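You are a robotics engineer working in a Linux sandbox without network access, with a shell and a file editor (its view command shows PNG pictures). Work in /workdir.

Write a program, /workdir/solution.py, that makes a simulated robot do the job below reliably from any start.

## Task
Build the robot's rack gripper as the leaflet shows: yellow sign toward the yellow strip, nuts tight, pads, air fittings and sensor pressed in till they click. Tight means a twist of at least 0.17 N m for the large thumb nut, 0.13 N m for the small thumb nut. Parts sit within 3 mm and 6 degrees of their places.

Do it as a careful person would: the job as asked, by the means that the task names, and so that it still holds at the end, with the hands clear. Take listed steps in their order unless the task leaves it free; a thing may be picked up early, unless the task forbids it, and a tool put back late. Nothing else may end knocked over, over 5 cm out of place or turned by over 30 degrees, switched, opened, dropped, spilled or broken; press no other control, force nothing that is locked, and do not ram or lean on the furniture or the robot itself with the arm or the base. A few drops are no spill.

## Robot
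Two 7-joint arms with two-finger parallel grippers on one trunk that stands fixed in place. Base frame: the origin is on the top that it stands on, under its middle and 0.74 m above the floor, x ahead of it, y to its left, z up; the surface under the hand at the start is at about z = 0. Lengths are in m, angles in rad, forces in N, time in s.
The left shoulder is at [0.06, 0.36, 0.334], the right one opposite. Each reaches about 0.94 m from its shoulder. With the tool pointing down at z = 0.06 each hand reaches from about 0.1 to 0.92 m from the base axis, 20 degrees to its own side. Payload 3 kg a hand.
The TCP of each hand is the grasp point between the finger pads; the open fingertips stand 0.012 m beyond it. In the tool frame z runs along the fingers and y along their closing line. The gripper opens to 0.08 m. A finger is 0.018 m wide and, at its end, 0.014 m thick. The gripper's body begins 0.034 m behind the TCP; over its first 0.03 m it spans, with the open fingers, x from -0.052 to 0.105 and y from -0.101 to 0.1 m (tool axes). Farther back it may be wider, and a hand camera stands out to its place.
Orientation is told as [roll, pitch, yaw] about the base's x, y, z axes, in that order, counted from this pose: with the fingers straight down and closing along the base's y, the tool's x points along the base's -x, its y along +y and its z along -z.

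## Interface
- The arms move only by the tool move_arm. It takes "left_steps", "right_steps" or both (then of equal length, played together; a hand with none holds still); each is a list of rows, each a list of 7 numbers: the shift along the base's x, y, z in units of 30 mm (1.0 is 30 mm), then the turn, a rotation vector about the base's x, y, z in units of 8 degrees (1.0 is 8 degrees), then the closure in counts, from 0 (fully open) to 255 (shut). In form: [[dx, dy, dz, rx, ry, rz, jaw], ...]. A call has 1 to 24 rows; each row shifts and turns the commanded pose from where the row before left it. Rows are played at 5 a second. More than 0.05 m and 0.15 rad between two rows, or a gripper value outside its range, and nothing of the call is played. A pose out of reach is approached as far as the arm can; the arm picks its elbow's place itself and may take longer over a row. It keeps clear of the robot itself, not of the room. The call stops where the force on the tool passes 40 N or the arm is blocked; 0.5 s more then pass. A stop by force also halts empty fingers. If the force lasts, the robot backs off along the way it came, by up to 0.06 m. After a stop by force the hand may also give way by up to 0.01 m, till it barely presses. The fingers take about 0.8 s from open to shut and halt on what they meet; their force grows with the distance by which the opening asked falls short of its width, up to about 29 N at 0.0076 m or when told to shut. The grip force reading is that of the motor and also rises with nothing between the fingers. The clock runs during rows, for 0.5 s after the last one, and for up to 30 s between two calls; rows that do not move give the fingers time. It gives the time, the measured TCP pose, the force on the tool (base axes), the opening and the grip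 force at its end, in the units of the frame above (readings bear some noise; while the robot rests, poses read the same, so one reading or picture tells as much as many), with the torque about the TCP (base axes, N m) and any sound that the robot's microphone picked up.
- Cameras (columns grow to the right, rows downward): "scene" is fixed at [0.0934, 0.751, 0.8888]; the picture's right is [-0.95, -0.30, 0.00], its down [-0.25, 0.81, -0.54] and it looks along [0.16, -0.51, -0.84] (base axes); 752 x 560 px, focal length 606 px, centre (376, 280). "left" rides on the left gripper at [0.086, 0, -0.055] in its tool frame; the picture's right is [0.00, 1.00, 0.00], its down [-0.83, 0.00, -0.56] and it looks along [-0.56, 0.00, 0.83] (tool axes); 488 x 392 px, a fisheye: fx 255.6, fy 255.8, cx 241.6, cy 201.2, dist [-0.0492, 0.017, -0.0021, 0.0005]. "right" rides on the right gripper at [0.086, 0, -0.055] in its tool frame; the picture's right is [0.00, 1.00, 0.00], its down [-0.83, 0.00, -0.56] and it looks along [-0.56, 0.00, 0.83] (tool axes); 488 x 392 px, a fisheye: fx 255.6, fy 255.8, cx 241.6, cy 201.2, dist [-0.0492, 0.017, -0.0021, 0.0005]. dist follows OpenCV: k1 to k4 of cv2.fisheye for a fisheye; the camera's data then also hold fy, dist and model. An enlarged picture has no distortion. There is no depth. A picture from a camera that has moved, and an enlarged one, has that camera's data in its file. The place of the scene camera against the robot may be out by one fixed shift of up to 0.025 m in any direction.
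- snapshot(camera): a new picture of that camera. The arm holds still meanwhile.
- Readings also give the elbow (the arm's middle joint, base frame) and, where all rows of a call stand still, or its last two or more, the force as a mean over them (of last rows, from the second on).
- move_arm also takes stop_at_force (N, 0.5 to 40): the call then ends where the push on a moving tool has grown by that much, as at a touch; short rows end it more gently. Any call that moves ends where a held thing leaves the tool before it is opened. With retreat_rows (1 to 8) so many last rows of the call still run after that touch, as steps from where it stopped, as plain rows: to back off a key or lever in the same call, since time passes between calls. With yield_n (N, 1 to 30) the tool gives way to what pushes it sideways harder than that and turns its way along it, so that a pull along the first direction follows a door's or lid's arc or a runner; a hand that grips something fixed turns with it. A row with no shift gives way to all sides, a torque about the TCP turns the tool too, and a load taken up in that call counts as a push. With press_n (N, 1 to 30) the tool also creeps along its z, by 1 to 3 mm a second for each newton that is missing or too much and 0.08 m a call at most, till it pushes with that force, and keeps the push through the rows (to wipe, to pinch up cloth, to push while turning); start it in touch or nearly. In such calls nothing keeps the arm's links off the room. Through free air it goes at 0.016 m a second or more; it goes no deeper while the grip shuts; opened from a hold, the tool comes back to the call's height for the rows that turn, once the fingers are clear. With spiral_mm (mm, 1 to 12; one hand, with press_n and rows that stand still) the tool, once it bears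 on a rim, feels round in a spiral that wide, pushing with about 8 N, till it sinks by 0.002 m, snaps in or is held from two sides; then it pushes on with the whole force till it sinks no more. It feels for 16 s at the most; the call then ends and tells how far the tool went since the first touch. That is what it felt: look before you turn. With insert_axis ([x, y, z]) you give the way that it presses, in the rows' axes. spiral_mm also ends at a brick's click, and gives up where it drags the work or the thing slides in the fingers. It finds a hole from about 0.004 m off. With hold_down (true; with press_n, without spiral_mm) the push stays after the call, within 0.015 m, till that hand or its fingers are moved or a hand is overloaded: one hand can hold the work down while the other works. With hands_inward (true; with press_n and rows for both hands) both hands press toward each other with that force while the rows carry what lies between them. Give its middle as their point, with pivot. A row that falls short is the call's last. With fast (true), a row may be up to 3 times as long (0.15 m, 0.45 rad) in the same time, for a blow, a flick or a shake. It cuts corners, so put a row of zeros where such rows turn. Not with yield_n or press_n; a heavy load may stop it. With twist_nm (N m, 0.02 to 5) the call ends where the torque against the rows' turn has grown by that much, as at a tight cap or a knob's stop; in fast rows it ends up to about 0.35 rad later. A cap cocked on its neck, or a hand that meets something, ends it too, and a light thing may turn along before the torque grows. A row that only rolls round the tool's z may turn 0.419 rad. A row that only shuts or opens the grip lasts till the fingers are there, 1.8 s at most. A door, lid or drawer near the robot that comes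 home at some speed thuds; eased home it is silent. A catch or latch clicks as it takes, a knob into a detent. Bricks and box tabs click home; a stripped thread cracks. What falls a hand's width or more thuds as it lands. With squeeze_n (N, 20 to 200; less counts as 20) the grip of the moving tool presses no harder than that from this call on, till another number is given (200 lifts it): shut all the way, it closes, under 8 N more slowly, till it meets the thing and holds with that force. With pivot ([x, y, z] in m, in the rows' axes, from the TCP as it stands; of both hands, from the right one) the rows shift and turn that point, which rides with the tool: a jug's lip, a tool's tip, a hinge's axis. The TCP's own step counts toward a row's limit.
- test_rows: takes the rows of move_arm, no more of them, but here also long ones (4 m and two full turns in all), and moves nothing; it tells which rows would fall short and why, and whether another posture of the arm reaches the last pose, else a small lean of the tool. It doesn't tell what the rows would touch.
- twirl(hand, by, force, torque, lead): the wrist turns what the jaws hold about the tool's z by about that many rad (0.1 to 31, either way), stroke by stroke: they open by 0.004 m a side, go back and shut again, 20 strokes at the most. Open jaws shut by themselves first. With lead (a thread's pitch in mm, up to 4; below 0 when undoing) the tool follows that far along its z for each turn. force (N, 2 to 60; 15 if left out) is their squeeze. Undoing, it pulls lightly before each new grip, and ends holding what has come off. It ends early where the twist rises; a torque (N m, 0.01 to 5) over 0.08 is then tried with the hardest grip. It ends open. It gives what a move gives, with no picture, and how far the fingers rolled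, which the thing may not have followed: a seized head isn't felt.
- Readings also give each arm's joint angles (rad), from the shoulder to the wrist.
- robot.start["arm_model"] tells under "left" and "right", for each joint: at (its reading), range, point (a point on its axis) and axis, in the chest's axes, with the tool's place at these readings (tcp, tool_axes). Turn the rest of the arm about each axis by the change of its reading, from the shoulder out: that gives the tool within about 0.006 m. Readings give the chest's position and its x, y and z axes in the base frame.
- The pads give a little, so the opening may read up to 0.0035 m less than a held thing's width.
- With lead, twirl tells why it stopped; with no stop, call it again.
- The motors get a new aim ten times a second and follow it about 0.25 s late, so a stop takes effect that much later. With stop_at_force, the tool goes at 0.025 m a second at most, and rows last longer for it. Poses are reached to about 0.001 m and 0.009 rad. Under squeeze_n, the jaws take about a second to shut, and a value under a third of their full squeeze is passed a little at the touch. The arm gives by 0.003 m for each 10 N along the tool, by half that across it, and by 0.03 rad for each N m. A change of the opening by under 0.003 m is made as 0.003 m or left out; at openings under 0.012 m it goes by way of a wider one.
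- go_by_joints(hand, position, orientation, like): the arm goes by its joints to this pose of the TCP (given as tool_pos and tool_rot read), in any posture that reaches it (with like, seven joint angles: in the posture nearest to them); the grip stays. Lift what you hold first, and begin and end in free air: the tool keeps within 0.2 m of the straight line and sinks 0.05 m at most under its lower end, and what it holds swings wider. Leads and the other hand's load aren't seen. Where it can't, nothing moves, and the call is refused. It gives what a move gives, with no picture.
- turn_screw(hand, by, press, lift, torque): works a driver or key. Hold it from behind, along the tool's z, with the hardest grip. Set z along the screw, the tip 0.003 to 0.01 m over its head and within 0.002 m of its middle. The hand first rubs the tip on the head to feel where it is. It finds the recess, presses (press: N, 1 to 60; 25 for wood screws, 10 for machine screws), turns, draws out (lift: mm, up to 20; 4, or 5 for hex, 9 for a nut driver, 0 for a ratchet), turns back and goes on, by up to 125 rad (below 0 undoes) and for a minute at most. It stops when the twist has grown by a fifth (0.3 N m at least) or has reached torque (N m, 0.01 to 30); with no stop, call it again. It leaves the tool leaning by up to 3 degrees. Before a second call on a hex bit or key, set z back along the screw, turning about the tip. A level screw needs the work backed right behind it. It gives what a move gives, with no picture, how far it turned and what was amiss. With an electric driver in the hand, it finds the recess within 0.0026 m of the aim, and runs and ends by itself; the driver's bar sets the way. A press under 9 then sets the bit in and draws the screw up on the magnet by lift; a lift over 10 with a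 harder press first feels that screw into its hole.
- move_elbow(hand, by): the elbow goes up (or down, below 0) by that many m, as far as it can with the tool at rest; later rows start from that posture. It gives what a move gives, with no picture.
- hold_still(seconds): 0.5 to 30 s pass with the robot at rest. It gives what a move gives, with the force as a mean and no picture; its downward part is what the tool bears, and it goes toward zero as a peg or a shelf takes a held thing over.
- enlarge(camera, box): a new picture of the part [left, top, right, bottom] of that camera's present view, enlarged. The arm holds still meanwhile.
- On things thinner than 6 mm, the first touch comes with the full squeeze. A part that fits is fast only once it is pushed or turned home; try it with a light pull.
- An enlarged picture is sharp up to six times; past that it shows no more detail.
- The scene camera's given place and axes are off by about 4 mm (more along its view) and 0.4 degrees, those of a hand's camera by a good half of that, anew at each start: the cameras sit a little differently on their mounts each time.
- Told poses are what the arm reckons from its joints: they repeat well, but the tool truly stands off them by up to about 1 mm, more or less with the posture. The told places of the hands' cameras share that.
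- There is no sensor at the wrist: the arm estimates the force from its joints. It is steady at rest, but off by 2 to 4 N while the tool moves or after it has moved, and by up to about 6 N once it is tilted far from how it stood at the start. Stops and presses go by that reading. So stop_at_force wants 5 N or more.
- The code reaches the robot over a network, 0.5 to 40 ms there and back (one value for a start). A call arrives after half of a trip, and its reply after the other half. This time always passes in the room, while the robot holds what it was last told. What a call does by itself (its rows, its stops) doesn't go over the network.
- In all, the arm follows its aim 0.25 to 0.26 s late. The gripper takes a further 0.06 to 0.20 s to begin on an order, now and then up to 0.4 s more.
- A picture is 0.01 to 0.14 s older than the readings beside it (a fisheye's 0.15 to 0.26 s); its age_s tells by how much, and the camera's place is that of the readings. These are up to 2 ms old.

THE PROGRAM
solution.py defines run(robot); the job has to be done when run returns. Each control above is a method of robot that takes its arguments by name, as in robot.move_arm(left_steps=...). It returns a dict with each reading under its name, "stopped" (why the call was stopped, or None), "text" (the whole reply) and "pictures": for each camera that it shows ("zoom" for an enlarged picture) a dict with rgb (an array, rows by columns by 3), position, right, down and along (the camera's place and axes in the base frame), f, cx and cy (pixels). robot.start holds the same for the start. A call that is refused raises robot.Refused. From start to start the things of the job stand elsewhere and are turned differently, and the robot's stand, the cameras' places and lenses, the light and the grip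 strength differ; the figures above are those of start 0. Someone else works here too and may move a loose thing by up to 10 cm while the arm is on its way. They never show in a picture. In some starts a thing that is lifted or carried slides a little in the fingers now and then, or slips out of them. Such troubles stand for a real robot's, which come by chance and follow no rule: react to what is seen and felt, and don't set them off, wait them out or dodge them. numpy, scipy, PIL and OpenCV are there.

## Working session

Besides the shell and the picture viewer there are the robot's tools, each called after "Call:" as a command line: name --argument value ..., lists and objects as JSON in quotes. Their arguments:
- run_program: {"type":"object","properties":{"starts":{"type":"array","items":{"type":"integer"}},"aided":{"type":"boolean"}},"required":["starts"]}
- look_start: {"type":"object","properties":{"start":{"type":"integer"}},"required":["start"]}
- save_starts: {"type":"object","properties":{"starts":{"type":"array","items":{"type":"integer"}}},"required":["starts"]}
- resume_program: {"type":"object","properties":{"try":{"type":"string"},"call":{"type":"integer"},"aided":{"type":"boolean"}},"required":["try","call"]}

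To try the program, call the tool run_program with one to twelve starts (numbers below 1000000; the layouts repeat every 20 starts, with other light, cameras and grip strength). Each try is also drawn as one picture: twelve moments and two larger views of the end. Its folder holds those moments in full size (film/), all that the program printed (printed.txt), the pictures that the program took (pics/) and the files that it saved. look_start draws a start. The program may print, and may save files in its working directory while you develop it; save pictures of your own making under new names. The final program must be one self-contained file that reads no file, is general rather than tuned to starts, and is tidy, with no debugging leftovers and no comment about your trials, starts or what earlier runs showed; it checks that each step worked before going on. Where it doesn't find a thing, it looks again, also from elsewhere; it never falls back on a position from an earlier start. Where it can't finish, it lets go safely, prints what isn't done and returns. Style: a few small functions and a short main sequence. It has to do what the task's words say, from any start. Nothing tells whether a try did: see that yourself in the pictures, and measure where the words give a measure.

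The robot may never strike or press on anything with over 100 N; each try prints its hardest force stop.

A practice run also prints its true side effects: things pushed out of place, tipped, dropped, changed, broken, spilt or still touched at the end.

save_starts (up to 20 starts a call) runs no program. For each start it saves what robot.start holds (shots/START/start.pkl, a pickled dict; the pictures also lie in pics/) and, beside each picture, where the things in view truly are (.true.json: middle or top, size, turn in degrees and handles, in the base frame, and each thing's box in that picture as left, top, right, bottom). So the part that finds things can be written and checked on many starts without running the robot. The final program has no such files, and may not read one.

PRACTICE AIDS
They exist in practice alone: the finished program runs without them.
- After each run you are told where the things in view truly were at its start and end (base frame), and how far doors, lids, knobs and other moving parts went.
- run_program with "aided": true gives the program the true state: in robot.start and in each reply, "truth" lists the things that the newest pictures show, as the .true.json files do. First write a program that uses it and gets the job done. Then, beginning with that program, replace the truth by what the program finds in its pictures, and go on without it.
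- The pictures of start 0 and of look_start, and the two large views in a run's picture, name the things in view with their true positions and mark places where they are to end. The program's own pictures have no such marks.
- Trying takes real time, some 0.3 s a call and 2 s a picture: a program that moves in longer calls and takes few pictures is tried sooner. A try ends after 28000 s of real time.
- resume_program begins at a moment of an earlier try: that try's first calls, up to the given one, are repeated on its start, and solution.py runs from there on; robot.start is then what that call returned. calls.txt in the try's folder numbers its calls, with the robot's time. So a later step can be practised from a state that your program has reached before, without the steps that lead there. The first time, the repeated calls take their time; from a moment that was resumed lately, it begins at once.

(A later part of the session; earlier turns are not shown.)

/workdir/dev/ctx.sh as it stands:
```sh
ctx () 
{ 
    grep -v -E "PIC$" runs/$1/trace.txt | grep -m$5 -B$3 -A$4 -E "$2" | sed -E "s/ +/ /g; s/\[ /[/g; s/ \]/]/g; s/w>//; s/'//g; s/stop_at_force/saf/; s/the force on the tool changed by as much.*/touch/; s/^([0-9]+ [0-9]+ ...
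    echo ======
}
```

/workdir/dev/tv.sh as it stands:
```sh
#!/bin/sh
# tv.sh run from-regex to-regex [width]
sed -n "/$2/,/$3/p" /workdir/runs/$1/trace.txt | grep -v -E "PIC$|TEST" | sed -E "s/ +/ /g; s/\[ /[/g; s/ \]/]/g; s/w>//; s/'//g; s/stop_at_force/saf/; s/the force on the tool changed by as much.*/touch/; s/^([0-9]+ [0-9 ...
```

```bash
cd /workdir; dev/tv.sh 027_start0 "fasten adapter plate rss 554 wall 755" "wall 883" 230; cat src/i_find.py
```

```text
#### fasten adapter plate rss 554 wall 755
292 630s travel>follomove r 24 [499.9 -380.1 363.4] y64 t[0 0] F [-1.4 0.8 1.9] Tz 0.01 gap 29.0 q[0.5 -0.4 -0.5 2.4 -0.2 1.2 -1.] 
293 634s travel>follomove r 20 [250.4 -679.7 419.5] y-45 t[0 0] F [-0.8 -0.4 1.9] Tz 0.05 gap 29.0 q[-0.3 -0.7 -0.6 2.4 -0.4 1.4 0.1] 
== next_move cpu 0.4 adapter plate left cost 1.05 w50/66 pick [400. 430.8 32.4] y73 t[0 5] place [383.7 194.1 37.6] y-83 t[0 5]
296 636s grip>stay l 1 [249.6 679.8 420.] y45 t[0 0] F [-1. 1.2 -1.7] Tz 0.01 gap 65.6 
298 639s travel>follomove l 17 [399.7 430.6 62.8] y73 t[0 5] F [-2. 0.4 -0.9] Tz -0.05 gap 65.6 q[-1.9 -0.6 1.9 2.7 1.3 0.7 0.1] 
 check_place v70 adapter plate d [0.2 -0.1 0.6] [0.4 -0.1 -0.] z 19.1 0.92 true[-0. 1.2 -1.] tilt0
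 way [464]
300 642s come_down>move l 11 {saf: 12} [401.1 431.1 33.4] y73 t[0 5] F [0. 3.6 -1.4] Tz 0.03 gap 65.6 
301 644s settle>move l 4 [399.9 430.5 32.8] y73 t[0 5] F [-1.6 3.4 -2.9] Tz 0.06 gap 65.6 
302 645s grip>stay l 1 [399.9 430.5 32.8] y73 t[0 5] F [-1.3 3.6 -2.8] Tz 0.08 gap 49.5 
303 647s lift>move l 6 [399.8 430.9 63.2] y73 t[0 5] F [-0.4 1.7 -3.8] Tz 0.08 gap 49.5 
 check_hold v71 adapter plate d [0.7 -0.3 -0.3] [-0.3 0.2 -0.1] z 49.2 0.94 0.86 0.9 0.72 0.81 0.88 0.55 true[-0.4 0.9 -0.1] tilt0
306 line_up>travel>follomove move_arm REFUSED the adapter plate slipped out of the hand {left_steps: [[0.07107467329354189, -0.3203984084046726, 0.057303788965834546, -0.0004481405098892846, -0.00038761180346046846, -0.81405007871
#### recover Missing(the adapter plate slipped out of the hand) rss 554 wall 777
307 654s lift>move l 5 [383.9 194.1 119.6] y-84 t[0 5] F [0. 3.4 -1.3] Tz -0.03 gap 0.0 
308 655s grip>stay l 1 [383.9 194.2 120.4] y-84 t[0 5] F [-0.3 2.7 -1.2] Tz -0.08 gap 40.0 
309 657s lift>move r 4 [250.5 -679.7 419.5] y-45 t[0 0] F [-1. -0.4 1.8] Tz 0.07 gap 29.0 
310 658s grip>stay r 1 [250.5 -679.7 419.5] y-45 t[0 0] F [-1.1 -0.4 1.8] Tz 0.06 gap 40.0 
311 660s unwind>move l 9 [383.7 194.3 359.7] y-83 t[0 5] F [0.7 3.1 -2.1] Tz 0.0 gap 40.0 
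312 663s use>unwind l go_by_joints {position: [0.49754808518131965, 0.2545577204566961, 0.41389999999999993], orientation: [0, 0, -0.23674369491137215], like: [0.23674369491137215, 0.07435, 0.08116, 2.00608, -0.00716, 1.06186, 0.2
314 665s look_round>follomove l 9 [422.5 186.2 198.4] y-12 t[0 34] F [-2.4 6.4 -2.7] Tz 0.15 gap 40.0 
317 671s look_round>follomove l 24 [433. 164.2 192.9] y177 t[0 5] F [-0.4 3.3 -1.9] Tz -0.1 gap 40.0 
318 673s look_round>follomove l 7 [434.9 160.9 192.4] y148 t[0 0] F [0.1 3. 0.6] Tz -0.03 gap 40.0 
321 678s look_round>follomove l 23 [365. 250.9 192.6] y-72 t[0 0] F [-0.7 -0.2 0.4] Tz -0.06 gap 40.0 
324 683s look_round>follomove l 23 [360.8 138.4 192.5] y68 t[0 0] F [-0.6 2.6 -0.9] Tz -0.02 gap 40.0 
== recognise cpu 3.9 
327 692s travel>follomove l 24 [249.9 680.5 419.7] y45 t[0 0] F [-2.2 2.7 -0.5] Tz -0.04 gap 40.0 q[-0.6 -0.6 -0.4 2.4 -0.2 1.3 -0.] 
328 694s travel>follomove l 3 [250.3 680.1 419.5] y45 t[0 0] F [-2.3 2.7 -0.4] Tz -0.04 gap 40.0 q[-0.6 -0.6 -0.4 2.4 -0.2 1.3 -0.] 
330 697s follow>move r 17 [470. -259.7 326.4] y0 t[0 34] F [-1.9 -0.5 2.7] Tz 0.07 gap 40.0 q[0.3 0. -0.1 2. 0.1 1.7 0.2] 
333 701s follow>move r 14 [469.7 91.6 327.1] y0 t[0 34] F [-0.2 -0.7 1.9] Tz -0.01 gap 40.0 q[0.6 0.5 0.1 1.4 0.3 1.7 0.7] 
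336 703s follow>move r 7 [422.5 90.6 409.1] y-0 t[0 11] F [-0.9 -0.8 -0.1] Tz 0.09 gap 40.0 q[0.7 0.1 0.1 1.7 0.1 1.5 0.8] 
339 708s travel>follomove r 24 [278.4 -667.7 420.2] y-43 t[0 0] F [0.2 -1.5 1.6] Tz -0.08 gap 40.0 q[-0.1 -0.7 -0.6 2.4 -0.4 1.4 0.2] 
340 710s travel>follomove r 4 [249.4 -680.1 421.2] y-45 t[0 0] F [-0.2 -2. 2.4] Tz 0.18 gap 40.0 q[-0.2 -0.8 -0.7 2.4 -0.5 1.4 0.2] 
342 712s follow>move l 12 [469.7 440.6 326.6] y-0 t[0 34] F [-2.5 3.1 -1.3] Tz 0.18 gap 40.0 q[-0.2 -0. 0. 2.1 -0.1 1.7 -0.1] 
== survey cpu 37.1 lacks []
#### fasten adapter plate rss 554 wall 863
#### recover Trouble(no grip is found for the adapter plate) rss 572 wall 864
344 744s lift>move l 4 [469.7 440.7 326.7] y-0 t[0 34] F [-2.5 3.2 -1.3] Tz 0.19 gap 40.0 
345 745s grip>stay l 1 [469.7 440.6 326.7] y-0 t[0 34] F [-2.4 3.2 -1.3] Tz 0.2 gap 40.0 
346 746s lift>move r 4 [249.5 -680.2 421.] y-45 t[0 0] F [-0.5 -0.9 1.9] Tz 0.12 gap 40.0 
347 747s grip>stay r 1 [249.5 -680.2 421.] y-45 t[0 0] F [-0.5 -0.9 1.8] Tz 0.13 gap 40.0 
#### fasten adapter plate rss 572 wall 882
#### recover Trouble(no grip is found for the adapter plate) rss 572 wall 883


# ---------------------------------------------------------------- finding the things

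SMALL_KINDS = [kind for kind in KINDS.values() if kind.small]
LARGE_KINDS = [KINDS[name] for name in ("adapter plate", "gripper body", "gripper leaflet", "finger parts board",
                                        "gripper body board")]
LEVELS = (11 * MM, 0.0, 18 * MM)
Sighting = namedtuple("Sighting", "score share thing")
score_of = attrgetter("score")


def loose_marks(view, things):
    """The pixels on edges that belong to none of these things."""
    claimed = np.zeros(view.size[::-1], np.uint8)
    width = int(np.ceil(2.5 + 2.5 * MM / view.pixel_size(view.on_level(view.size / 2, 0))))
    for shape, at in [(thing.shape, thing.at) for thing in things] + [screen[:2] for screen in view.screens]:
        lines = view.project(carry(at, shape.edge[shape.edges_from(carry(inverse(at), view.eye))]))[0]
        for pixel in lines[(abs(lines) < 2000).all(1)].astype(int):
            cv2.circle(claimed, pixel.tolist(), width, 1, -1)
        for patch in shape.cover:
            pixels, depth = view.project(carry(at, patch))
            if depth.min() > 0.02:
                outline = cv2.convexHull(pixels.astype(np.int32))
                cv2.polylines(cv2.fillConvexPoly(claimed, outline, 1), [outline], True, 1, 2 * width)
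    return (view.edges[0] > 0.55) & (claimed == 0)


def sighting(thing, views, others):
    """Weighs a pose by the views, and by whether the thing then rests on something, neither sunk nor afloat."""
    seen, found = sum(evidence(thing.shape, thing.at, view) for view in views) + (1e-6, 0)
    points = carry(thing.at, thing.kind.bulk)
    gaps = np.min([points[:, 2]] + [other.shape.distance(carry(inverse(other.at), points)) for other in others
                                    if norm(other.middle - thing.middle) < other.shape.radius + thing.shape.radius], axis=0)
    doubt = np.clip(2 * (gaps < -1.5 * MM).mean() - 0.06, 0, 0.25) + 0.1 * np.clip(gaps.min() / (2 * MM) - 1, 0, 1)
    share = found / seen - doubt * thing.kind.small
    return Sighting((share - 0.45) * seen, share, thing)


def refined(kind, at, views, others, level=False):
    slack = (0.2 * MM, 0.001) if level else (4 * MM, 0.25)
    reach, rounds = (3 * kind.step, 14) if level else (1.2 * kind.step, 9)
    at = fit(kind.shape, at, views, reach, (kind.step * 2,) * 2 + slack[:1] + slack[1:] * 2 + (0.25,), rounds)
    return max((sighting(Thing(kind, at @ double), views, others) for double in kind.doubles), key=score_of)


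def polished(thing, views, others):
    """The best that comes of fitting a thing anew from poses round about its own."""
    starts = [nudged(thing.at, np.append(0 * axis, 0.2 * axis), thing.middle) for axis in (X, Y, Z, -X, -Y, -Z)]
    starts += [thing.at @ double for double in thing.kind.doubles]
    return max((refined(thing.kind, at, views, others) for at in starts), key=score_of)


def overlap(one, other):
    if norm(one.middle - other.middle) > one.shape.radius + other.shape.radius:
        return False
    sunk = [(b.shape.distance(carry(inverse(b.at) @ a.at, a.shape.cloud)) < -MM).mean() for a, b in ((one, other), (other, one))]
    return max(sunk) > 0.04 or norm(one.middle - other.middle) < 9 * MM


def places_for(kind, view, middle, radius, others):
    """Spots round a point, on the table or on what stands there, where the view shows a sign of such a thing."""
    relief, places = Relief(others), middle * (1, 1, 0) + grid(*[np.arange(-radius, radius, kind.step)] * 2, [0])
    places = places[norm((places - middle)[:, :2]) < radius]
    levels = np.round([relief.height(places + step) for step in grid(*[(-0.4, 0, 0.4)] * 2, [0]) * kind.shape.radius], 3)
    places = np.unique(np.concatenate([places + Z * level[:, None] for level in np.sort(levels, axis=0)[::4]]), axis=0)
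    places = places[view.frames(places + 10 * MM * Z)]
    columns, rows = view.project(places + 10 * MM * Z)[0].astype(int).T
    tints, signs = np.bincount(kind.shape.tint + 1)[1:], [loose_marks(view, [other for other in others if not other.fitted])]
    if len(tints) and kind.small:
        signs.append(cv2.morphologyEx((view.tints[tints.argmax()] > 0.5).astype(np.uint8), cv2.MORPH_OPEN, np.ones((2, 2))))
    distances = [cv2.distanceTransform(1 - sign.astype(np.uint8), cv2.DIST_L2, 3)[rows, columns] for sign in signs]
    return places[np.max(distances, axis=0) * view.pixel_size(middle) < 0.45 * kind.shape.radius]


def recognise(kinds, views, middle, radius, others):
    """The things of these kinds that lie within a radius of a point, among some others that are known."""
    first, views = views[0], [view.behind([other for other in others if other.fitted]) for view in views]
    found, things = [], []
    for kind in kinds:
        places = places_for(kind, first, middle, radius + 5 * MM, others)
        found += [refined(kind, at, views, others) for at in guesses(kind, views, places, 12 if kind.small else 4)]
    taken = [other for other in others if other.kind.small and other.shape is not FINGER]
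    for _, share, thing in sorted(found, key=score_of, reverse=True):
        if share > 0.45 and not any(overlap(thing, other) for other in things + taken):
            _, share, thing = polished(thing, views, others)
            things += [thing] * bool(share > 0.56 and not any(overlap(thing, other) for other in things + taken))
    return [thing for thing in things if norm((thing.middle - middle)[:2]) < radius][:sum(kind.count for kind in kinds)]


def inspect(bench, point, kind):
    """Looks closely at a place from all sides, and notes what lies there: small parts, or else a thing of this kind."""
    kinds, radius, span = (SMALL_KINDS, 50 * MM, 0.15) if kind.small else ([kind], 40 * MM, 0.24)
    kinds = [kind for kind in kinds if len(bench.fitted(kind)) < kind.count]
    point = np.append(point[:2], min(0.7 * bench.relief().height(point, 6), 0.07) + 15 * MM)
    views = bench.look_round(point, span, 0.23 if kind.small else 0.26)
    if views:
        others = [thing for thing in bench.things if thing.fitted or thing.kind not in kinds]
        found = recognise(kinds, views, point, radius, others)
        bench.forget([old for old in bench.things if old not in others and (
            norm((old.middle - point)[:2]) < radius - 6 * MM or any(overlap(old, new) for new in found))])
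        bench.things += found


def overview(bench, offset):
    """Pictures of the whole table from high up, each with the arm that took it."""
    left, right = bench.arms
    pictures = []
    for arm, x, y, tilt, distance, span in ((right, 0.4, -0.25, CAMERA_SLANT, 0.42, 0.48), (right, 0.4, 0.1, CAMERA_SLANT, 0.42, 0.48),
                                            (right, 0.52, 0.1, 0.2, 0.52, 0.8), (left, 0.4, 0.45, CAMERA_SLANT, 0.42, 0.48)):
        point = np.array([x, y, 0]) + offset
        bench.use(arm)
        bench.travel(arm, aimed(point, 0, tilt, distance), 0.33)
        pictures.append((arm, arm.picture(point - X * 0.08 * (span < 0.5), span)))
    return pictures


def large_thing(kind, views, known):
    """The best sighting of an upright large thing; one that stands on the table is sought beside those known."""
    levels = [0.0] if kind.floor else LEVELS
    places = grid(np.arange(0.1, 0.75, kind.step), np.arange(-0.45, 0.7, kind.step), levels[:1])
    places = places[Relief([thing for thing in known if thing.kind.floor and kind.floor]).height(places, 50) == 0]
    poses = [at for view in views for at in guesses(kind, [view], places[view.frames(places)], 4)]
    poses = [at for number, at in enumerate(poses) if all(apart(kind, at, other) > kind.step for other in poses[:number])]
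    best = max((refined(kind, at, views, [], True) for at in poses), key=score_of)
    return max(best, *(refined(kind, levelled(best.thing.at, z), views, [], True) for z in levels), key=score_of)


def cloth_heap(views):
    """A heap that holds whatever the views show of the cloth."""
    points = []
    for view in views:
        mask = cv2.morphologyEx((view.tints[TINTS.index("teal")] > 0.5).astype(np.uint8), cv2.MORPH_OPEN, np.ones((13, 13)))
        points += list(view.on_level(np.argwhere(mask)[::7, ::-1].astype(float), 0.03)[:, :2] / MM)
    if len(points) < 30:
        return []
    rim = np.array(points)[ConvexHull(points).vertices]
    layers = [np.insert(rim.mean(0) + share * (rim - rim.mean(0)), 2, z, 1) for share, z in ((1.05, 0), (1.05, 50), (0.6, 145))]
    return [Thing(Kind("cloth", Shape([("teal", np.vstack(layers))], spacing=10)), np.eye(4))]


def unexplained(views, things):
    """Points of the table where the views show something unknown, and how strongly; straight lines hardly count."""
    points, weights = [], []
    for view in views:
        marks = loose_marks(view, things + FRAME_POSTS)
        total, *lean = (cv2.blur((marks * part).astype(np.float32), (21, 21))
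                        for part in (1, np.cos(2 * view.edges[1]), np.sin(2 * view.edges[1])))
        points.append(view.on_level(np.argwhere(marks)[:, ::-1].astype(float), 15 * MM))
        weights.append((total - np.hypot(*lean))[marks])
    points, weights = np.concatenate(points), np.concatenate(weights)
    inside = ((points[:, :2] > (0.06, -0.44)) & (points[:, :2] < (0.68, 0.66))).all(1)
    return points, weights * inside * (Relief(FRAME_POSTS).height(points, 25) == 0)


def find_large_things(bench, views, kinds):
    """Finds the loose things of these kinds anew, and takes the wall to be right behind the farthest thing."""
    parts = []
    for kind in kinds:
        bench.forget(bench.loose(kind) + bench.loose(WALL))
        if not bench.fitted(kind):
            _, share, thing = large_thing(kind, [view.behind(parts) for view in views], bench.things)
            bench.things += [thing] * bool(share > (0.4 if kind.floor else 0.6))
            parts += bench.loose(kind) * (not kind.floor)
    boards = Relief([thing for thing in bench.things if thing.kind.floor and thing.kind in LARGE_KINDS])
    for part in parts:
        level = boards.height(carry(part.at, 0.8 * part.shape.cloud)).max()
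        part.at = refined(part.kind, levelled(part.at, level), views, [], True).thing.at
    ends = [carry(thing.at, thing.shape.corners)[:, 0].max() for thing in bench.things if thing.kind.name in KINDS]
    bench.things.append(Thing(WALL, flat(max(*ends, 0.68) + 10 * MM, 0)))


def find_small_parts(bench, views):
    """Inspects one unknown spot of the views after the other, and then the work, till no small part is lacking."""
    visited, on_work = [], list(carry(bench.plate.at, grid(*[(-40 * MM, 40 * MM)] * 2, [0])))
    while any(kind.small for kind in bench.lacks()) and on_work:
        points, weights = unexplained(views, bench.things)
        weights *= norm(points[:, None] - np.array(visited + [9 * X])).min(1) > 35 * MM
        if weights.max() < 0.04 or len(visited) > 15:
            visited.append(on_work.pop())
        else:
            near = points[(norm(points - points[weights.argmax()]) < 50 * MM) & (weights > min(0.1, 0.7 * weights.max()))]
            visited.append((near.min(0) + near.max(0)) / 2)
        inspect(bench, visited[-1], SMALL_KINDS[0])


def find_work(bench, views):
    _, share, work = max((large_thing(bench.work.kind, [view], []) for view in views), key=score_of)
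    if share < 0.45:
        raise Trouble("the tool plate isn't in sight")
    bench.place_work(work.at)


def survey(bench, offset=0 * X):
    """Finds the things on the table, and sets the hands' cameras right by the plate."""
    pictures = overview(bench, offset)
    views = [view for _, view in pictures]
    bench.things = [thing for thing in bench.things if thing.kind.name in KINDS] + cloth_heap(views)
    find_work(bench, views)
    find_large_things(bench, views[:3], [KINDS["gripper leaflet"]])
    for arm in [arm for arm in bench.arms if arm.mount is CAMERA]:
        close_ups = bench.look_round(bench.plate.middle, 0.25, 0.25, [arm])
        if len(close_ups) < 2:
            raise Trouble(f"the {arm.hand} hand gets no good look at the tool plate")
        bench.place_work(arm.calibrate(close_ups, bench.plate.at))
    for arm, view in pictures:
        view.camera = view.tool @ arm.mount
    find_large_things(bench, views, LARGE_KINDS)
    for view in views:
        view.clue_maps.clear()
    find_small_parts(bench, views[:2] + views[3:])
```

View /workdir/runs/027_start0/film.png

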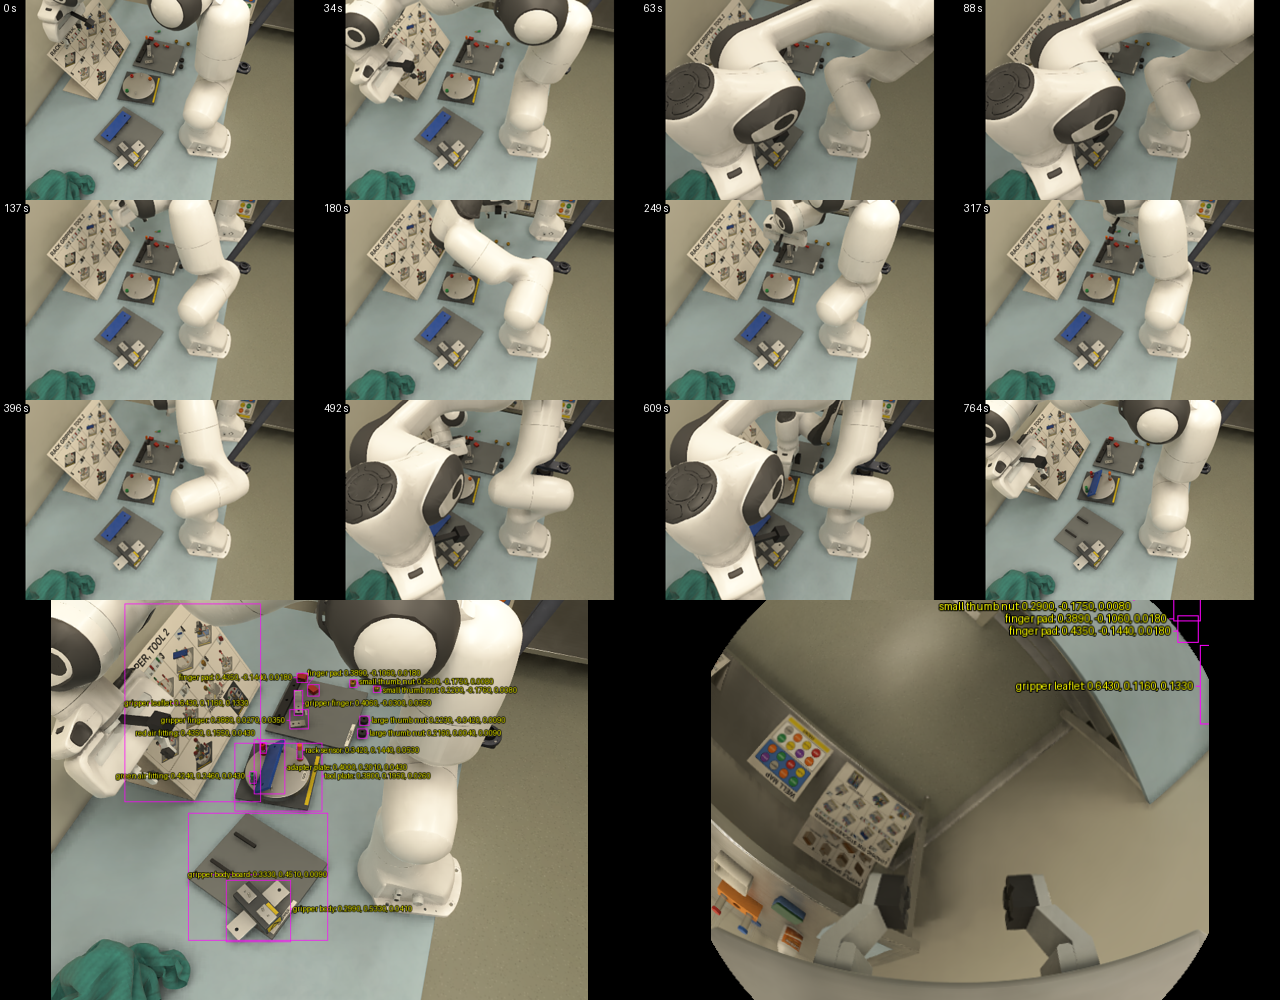

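```bash
cd /workdir; grep -n "####" runs/027_start11/trace.txt; . dev/ctx.sh; ctx 027_start11 "recover Missing..the gripper body slipped" 8 60 1 200
```

```text
130:#### fasten red air fitting rss 556 wall 566
189:#### fasten green air fitting rss 556 wall 666
246:#### fasten rack sensor rss 556 wall 746
264:#### recover Missing('the rack sensor slipped out of the hand') rss 556 wall 767
279:#### fasten rack sensor rss 558 wall 803
331:#### fasten adapter plate rss 558 wall 896
366:#### fasten gripper body rss 558 wall 945
383:#### recover Missing('the gripper body slipped out of the hand') rss 795 wall 981
400:#### fasten gripper body rss 795 wall 1013
433:#### fasten large thumb nut rss 795 wall 1085
684:#### recover Missing("the large thumb nut isn't where it should be") rss 795 wall 1375
698:#### fasten large thumb nut rss 795 wall 1411
711:#### recover Missing('the large thumb nut slipped out of the hand') rss 795 wall 1437
725:#### fasten large thumb nut rss 795 wall 1476
738:#### recover Missing('the large thumb nut slipped out of the hand') rss 795 wall 1501
752:#### fasten large thumb nut rss 795 wall 1535
767:#### recover Missing('the large thumb nut slipped out of the hand') rss 795 wall 1562
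781:#### fasten large thumb nut rss 795 wall 1593
796:#### recover Missing("the tool plate isn't where it should be") rss 795 wall 1621
800:#### recover Missing('the large thumb nut slipped out of the hand') rss 795 wall 1631
898:#### fasten large thumb nut rss 795 wall 2000
914:#### recover Missing('the large thumb nut slipped out of the hand') rss 795 wall 2027
392 822s travel>follomove r 24 [257.9 366.3 94.4] y-117 t[0 0] F [1.6 -1.1 -0.7] Tz 0.12 gap 60.0 q[0.8 1.2 0.9 1.2 -0.9 1.2 -2.6] 
 check_place v85 gripper body d [0. 1.5 -0.8] [-0.2 -0.1 -0.1] z 10.6 0.89 true[-0.5 -0.7 0.9] tilt0
 way [417, 362]
394 826s come_down>move r 17 {saf: 12} [258.7 367.4 41.4] y-117 t[0 0] F [4.3 -0.7 0.6] Tz 0.05 gap 60.0 
395 828s settle>move r 4 [257.1 368.1 41.1] y-116 t[0 0] F [4.6 0. 0.4] Tz -0.09 gap 60.0 
396 829s settle>move r 4 [257.4 367.9 42.1] y-117 t[0 0] F [3.8 0.1 0.4] Tz -0.14 gap 60.0 
397 831s grip>stay r 1 [257.4 367.9 42.1] y-117 t[0 0] F [3.4 0.7 0.6] Tz -0.13 gap 44.0 
398 fetch>take>lift>move move_arm REFUSED the gripper body slipped out of the hand {right_steps: [[0.0, 0.0, 0.3333333333333332, 0.0, 0.0, 0.0, 255], [0.0, 0.0, 0.3333333333333334, 0.0, 0.0, 0.0, 255]
#### recover Missing(the gripper body slipped out of the hand) rss 795 wall 981
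399 834s lift>move l 4 [249.6 679.8 419.2] y45 t[0 0] F [-0.1 1.6 1.5] Tz 0.0 gap 66.4 
400 835s grip>stay l 1 [249.6 679.8 419.2] y45 t[0 0] F [0. 1.6 1.6] Tz 0.0 gap 39.2 
401 837s lift>move r 8 [257.3 367.5 121.5] y-117 t[0 0] F [1.2 -1.3 -1.7] Tz -0.27 gap 0.0 
402 838s grip>stay r 1 [257.4 367.5 121.5] y-117 t[0 0] F [1.3 -1.3 -1.7] Tz -0.28 gap 40.0 
404 844s travel>follomove r 24 [499.5 -221.4 354.3] y112 t[0 0] F [2.7 -0.3 0.7] Tz -0.02 gap 40.0 q[-0.6 -0.4 0.9 2.3 0.4 1.2 -1.9] 
405 849s travel>follomove r 24 [249.4 -679. 418.6] y-45 t[0 0] F [2.5 1.1 -1.3] Tz -0.14 gap 40.0 q[-1.6 -0.7 0.4 2.4 0.3 1.4 -0.5] 
406 851s travel>follomove r 3 [249.9 -679.3 418.7] y-45 t[0 0] F [2.5 0.9 -1.2] Tz -0.14 gap 40.0 q[-1.6 -0.7 0.4 2.4 0.3 1.4 -0.5] 
408 854s look_round>follomove l 13 [297.5 365.6 190.4] y-3 t[0 34] F [2. -1. 0.5] Tz -0.06 gap 39.2 
411 857s look_round>follomove l 15 [274.7 228.4 193.4] y-83 t[0 63] F [-0.3 1.2 1.1] Tz 0.01 gap 39.2 
414 861s look_round>follomove l 15 [398.1 361.4 193.8] y-3 t[0 63] F [0.6 -1. 0.5] Tz 0.06 gap 39.2 
417 865s look_round>follomove l 15 [287.9 503.2 193.8] y77 t[0 63] F [2.8 1.3 1.9] Tz -0.3 gap 39.2 
== recognise cpu 6.2 gripper body [267.5 365.7 41.3] tilt0 true[-0.5 1.3 -0.3] tilt0
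#### fasten gripper body rss 795 wall 1013
420 878s travel>follomove l 15 [250.4 679.9 419.9] y45 t[0 0] F [-0.8 0.1 -0.2] Tz 0.0 gap 39.2 q[-0.2 -0.8 -0.7 2.4 -0.4 1.4 0.2] 
== next_move cpu 3.4 gripper body right cost 2.64 w44/60 pick [267.5 365.7 42.8] y-116 t[0 0] place [412.2 92.4 63.5] y171 t[0 0]
423 879s grip>stay r 1 [249.8 -679.3 418.7] y-45 t[0 0] F [3.1 0.5 -1.8] Tz -0.12 gap 60.0 
425 884s travel>follomove r 24 [499.9 -224.6 251.6] y113 t[0 0] F [3.3 -2.2 0.9] Tz -0.02 gap 60.0 q[-0.7 -0.3 1. 2.5 0.3 0.9 -1.9] 
426 890s travel>follomove r 24 [267.7 365.6 93.5] y-116 t[0 0] F [2.3 -2.6 0.2] Tz 0.03 gap 60.0 q[0.8 1.2 0.9 1.2 -0.9 1.2 -2.6] 
 check_place v90 gripper body d [0.3 1.5 -0.7] [-0.1 0. -0.] z 11.1 0.88 true[-0.8 -0.1 0.4] tilt0
 way [407, 351]
428 894s come_down>move r 16 {saf: 12} [267.4 367. 41.9] y-116 t[0 0] F [2.4 -1.6 1.] Tz -0.03 gap 60.0 
429 895s grip>stay r 1 [267.3 367. 41.9] y-116 t[0 0] F [2.7 -1.5 1.1] Tz 0.02 gap 44.0 
430 897s lift>move r 6 [267.7 366.3 71.5] y-116 t[0 0] F [2.5 -2.8 -4.] Tz -0.17 gap 44.0 
 check_hold v91 gripper body d [0.4 -0.3 -0.5] [-0. -0. -0.] z 40.2 0.78 0.75 0.76 0.41 0.51 0.77 0.36 true[-0.3 -0.3 0.3] tilt0
433 902s travel>follomove r 16 [412. 93.1 121.5] y171 t[0 0] F [2.2 -1.9 -5.2] Tz 0.26 gap 44.0 q[0. 0.6 0.9 2.1 -0.7 0.8 -1.6] 
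 check_work v92 work d [0.2 -0.8 -1.] [0. 0. -0.] z -0.8 0.74 true[-0.4 -0.1 1.3] tilt0
435 906s line_up>move r 11 {saf: 15} [411.8 91.6 90.2] y171 t[0 0] F [2. -1.5 -4.6] Tz 0.06 gap 44.0 
 check_hold v93 gripper body d [0.6 -0.6 -0.1] [-0. -0.4 -0.] z 59.4 0.84 0.84 0.84 0.41 0.84 0.84 0.41 true[-1.5 -0.2 0.1] tilt0
 check_work v93 work d [0.1 -0.1 0.3] [0. 0. -0.] z -0.5 0.8 true[-0.5 -0. 1.] tilt0
437 909s line_up>move r 5 {saf: 15} [412.4 91.5 84.9] y170 t[0 0] F [2.4 -2.2 -3.5] Tz -0.01 gap 44.0 
 check_hold v94 gripper body d [0.5 -0.4 -0.7] [-0.1 -0. 0.1] z 53.7 0.84 0.83 0.84 0.41 0.83 0.83 0.4 true[-1. 0.7 -0.2] tilt0
 check_work v94 work d [-0.1 0.1 -0.] [0. 0. 0.] z -0.5 0.8 true[-0.4 -0.1 1.] tilt0
439 912s settle>move r 4 [412.3 91.2 82.7] y171 t[0 0] F [2.5 -2.5 -3.7] Tz -0.02 gap 44.0 
440 914s settle>move r 4 [412.7 91.2 83.6] y171 t[0 0] F [2.4 -2.5 -4.1] Tz -0.01 gap 44.0 
441 915s settle>move r 4 [412.6 91.3 83.3] y171 t[0 -1] F [2.1 -2. -3.7] Tz -0.06 gap 44.0 
442 919s lower>move r 19 {saf: 9} [412.2 91.7 63.] y171 t[0 0] F [2.6 1. 2.8] Tz -0.13 gap 44.0 
443 921s grip>stay r 1 [411.9 91.3 62.9] y171 t[0 0] F [2.8 -0.7 -0.9] Tz -0.13 gap 60.8 
444 922s lift>move r 6 [412.2 91.3 90.6] y171 t[0 -1] F [2. -1.5 -0.3] Tz -0.09 gap 60.8 
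 check_place v95 gripper body d [0.1 -0.6 -0.2] [-0.1 0.1 0.2] z 31.6 0.86 true[-0.5 0. 0.9] tilt0
#### fasten large thumb nut rss 795 wall 1085
== next_move cpu 0.6 large thumb nut right cost 0.00 w24/40 pick [196.5 10.8 16.] y156 t[0 -1] place [402.8 34.4 53.3] y95 t[0 0]
448 925s grip>stay r 1 [412.2 91.3 90.6] y171 t[0 -1] F [1.9 -1.4 -0.3] Tz -0.09 gap 40.8 
450 928s travel>follomove r 12 [196.1 11.3 46.6] y156 t[0 0] F [2.6 -0.7 -0.1] Tz -0.12 gap 40.8 q[0.3 0.4 0.7 2.6 -0.9 0.3 -0.8] 
 check_place v96 large thumb nut d [0.6 -0.4 -0.1] [-0.1 -1.2 0.] z 0.4 0.91 true[-1. 0.6 -0.4] tilt0
 way [94, 27]
452 931s come_down>move r 11 {saf: 12} [197.5 9.8 16.2] y156 t[0 1] F [0.7 -1.3 0.5] Tz -0.15 gap 40.8 
453 932s settle>move r 4 [197.3 10.8 16.1] y156 t[0 1] F [1.1 -1.3 0.4] Tz -0.21 gap 40.8 
454 933s grip>stay r 1 [197.5 10.7 15.3] y156 t[0 1] F [1.3 -1.4 0.3] Tz -0.22 gap 22.0 
455 935s lift>move r 6 [196.7 11. 45.4] y156 t[0 1] F [2.3 -1.4 -0.1] Tz -0.11 gap 22.0 
 check_hold v97 large thumb nut d [-0. 0.2 0.] [0.4 0.2 -0.1] z 30.6 0.9 0.9 0.9 0.71 0.3 0.34 0.45 true[-0.4 0.6 0.4] tilt1
458 938s travel>follomove r 12 [403.4 33.2 115.3] y96 t[0 0] F [1.5 0.8 -0.7] Tz -0.07 gap 22.0 q[0.1 0.4 0.7 2.3 -0.4 0.6 -0.5] 
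 check_work v98 work d [-0.3 -0.2 -0.5] [0. 0. -0.] z -1.0 0.76 true[-0.1 0.1 1.5] tilt0
460 943s line_up>move r 14 {saf: 15} [402.1 33.6 72.8] y95 t[1 1] F [1.6 -0.9 -0.6] Tz 0.13 gap 22.0 
 check_hold v99 large thumb nut d [0.5 -0.4 -0.6] [0.2 0. -0.] z 57.9 0.76 0.76 0.46 0.55 0.64 0.34 0.76 true[-0.5 0.7 0.1] tilt0
 check_work v99 work d [-0. -0.1 0.3] [0. 0. 0.] z -0.7 0.75 true[-0.1 0.2 1.2] tilt0
462 946s line_up>move r 5 {saf: 15} [402.7 32.6 68.] y95 t[0 1] F [2.1 -0.8 -0.6] Tz 0.08 gap 22.0 
 check_hold v100 large thumb nut d [0.2 -0.5 -0.8] [-0. -0.1 0.1] z 53.0 0.75 0.75 0.34 0.75 0.65 0.31 0.75 true[0.1 0.8 0.] tilt0
 check_work v100 work d [-0.1 0. -0.] [0. 0. 0.] z -0.7 0.74 true[0.1 0.1 1.2] tilt0
464 949s settle>move r 4 [402.4 33.4 67.1] y95 t[0 1] F [2.3 -0.9 -0.7] Tz -0.04 gap 22.0 
465 951s settle>move r 4 [402.4 33.4 67.1] y95 t[0 1] F [2.3 -0.9 -0.7] Tz -0.04 gap 22.0 
======
```

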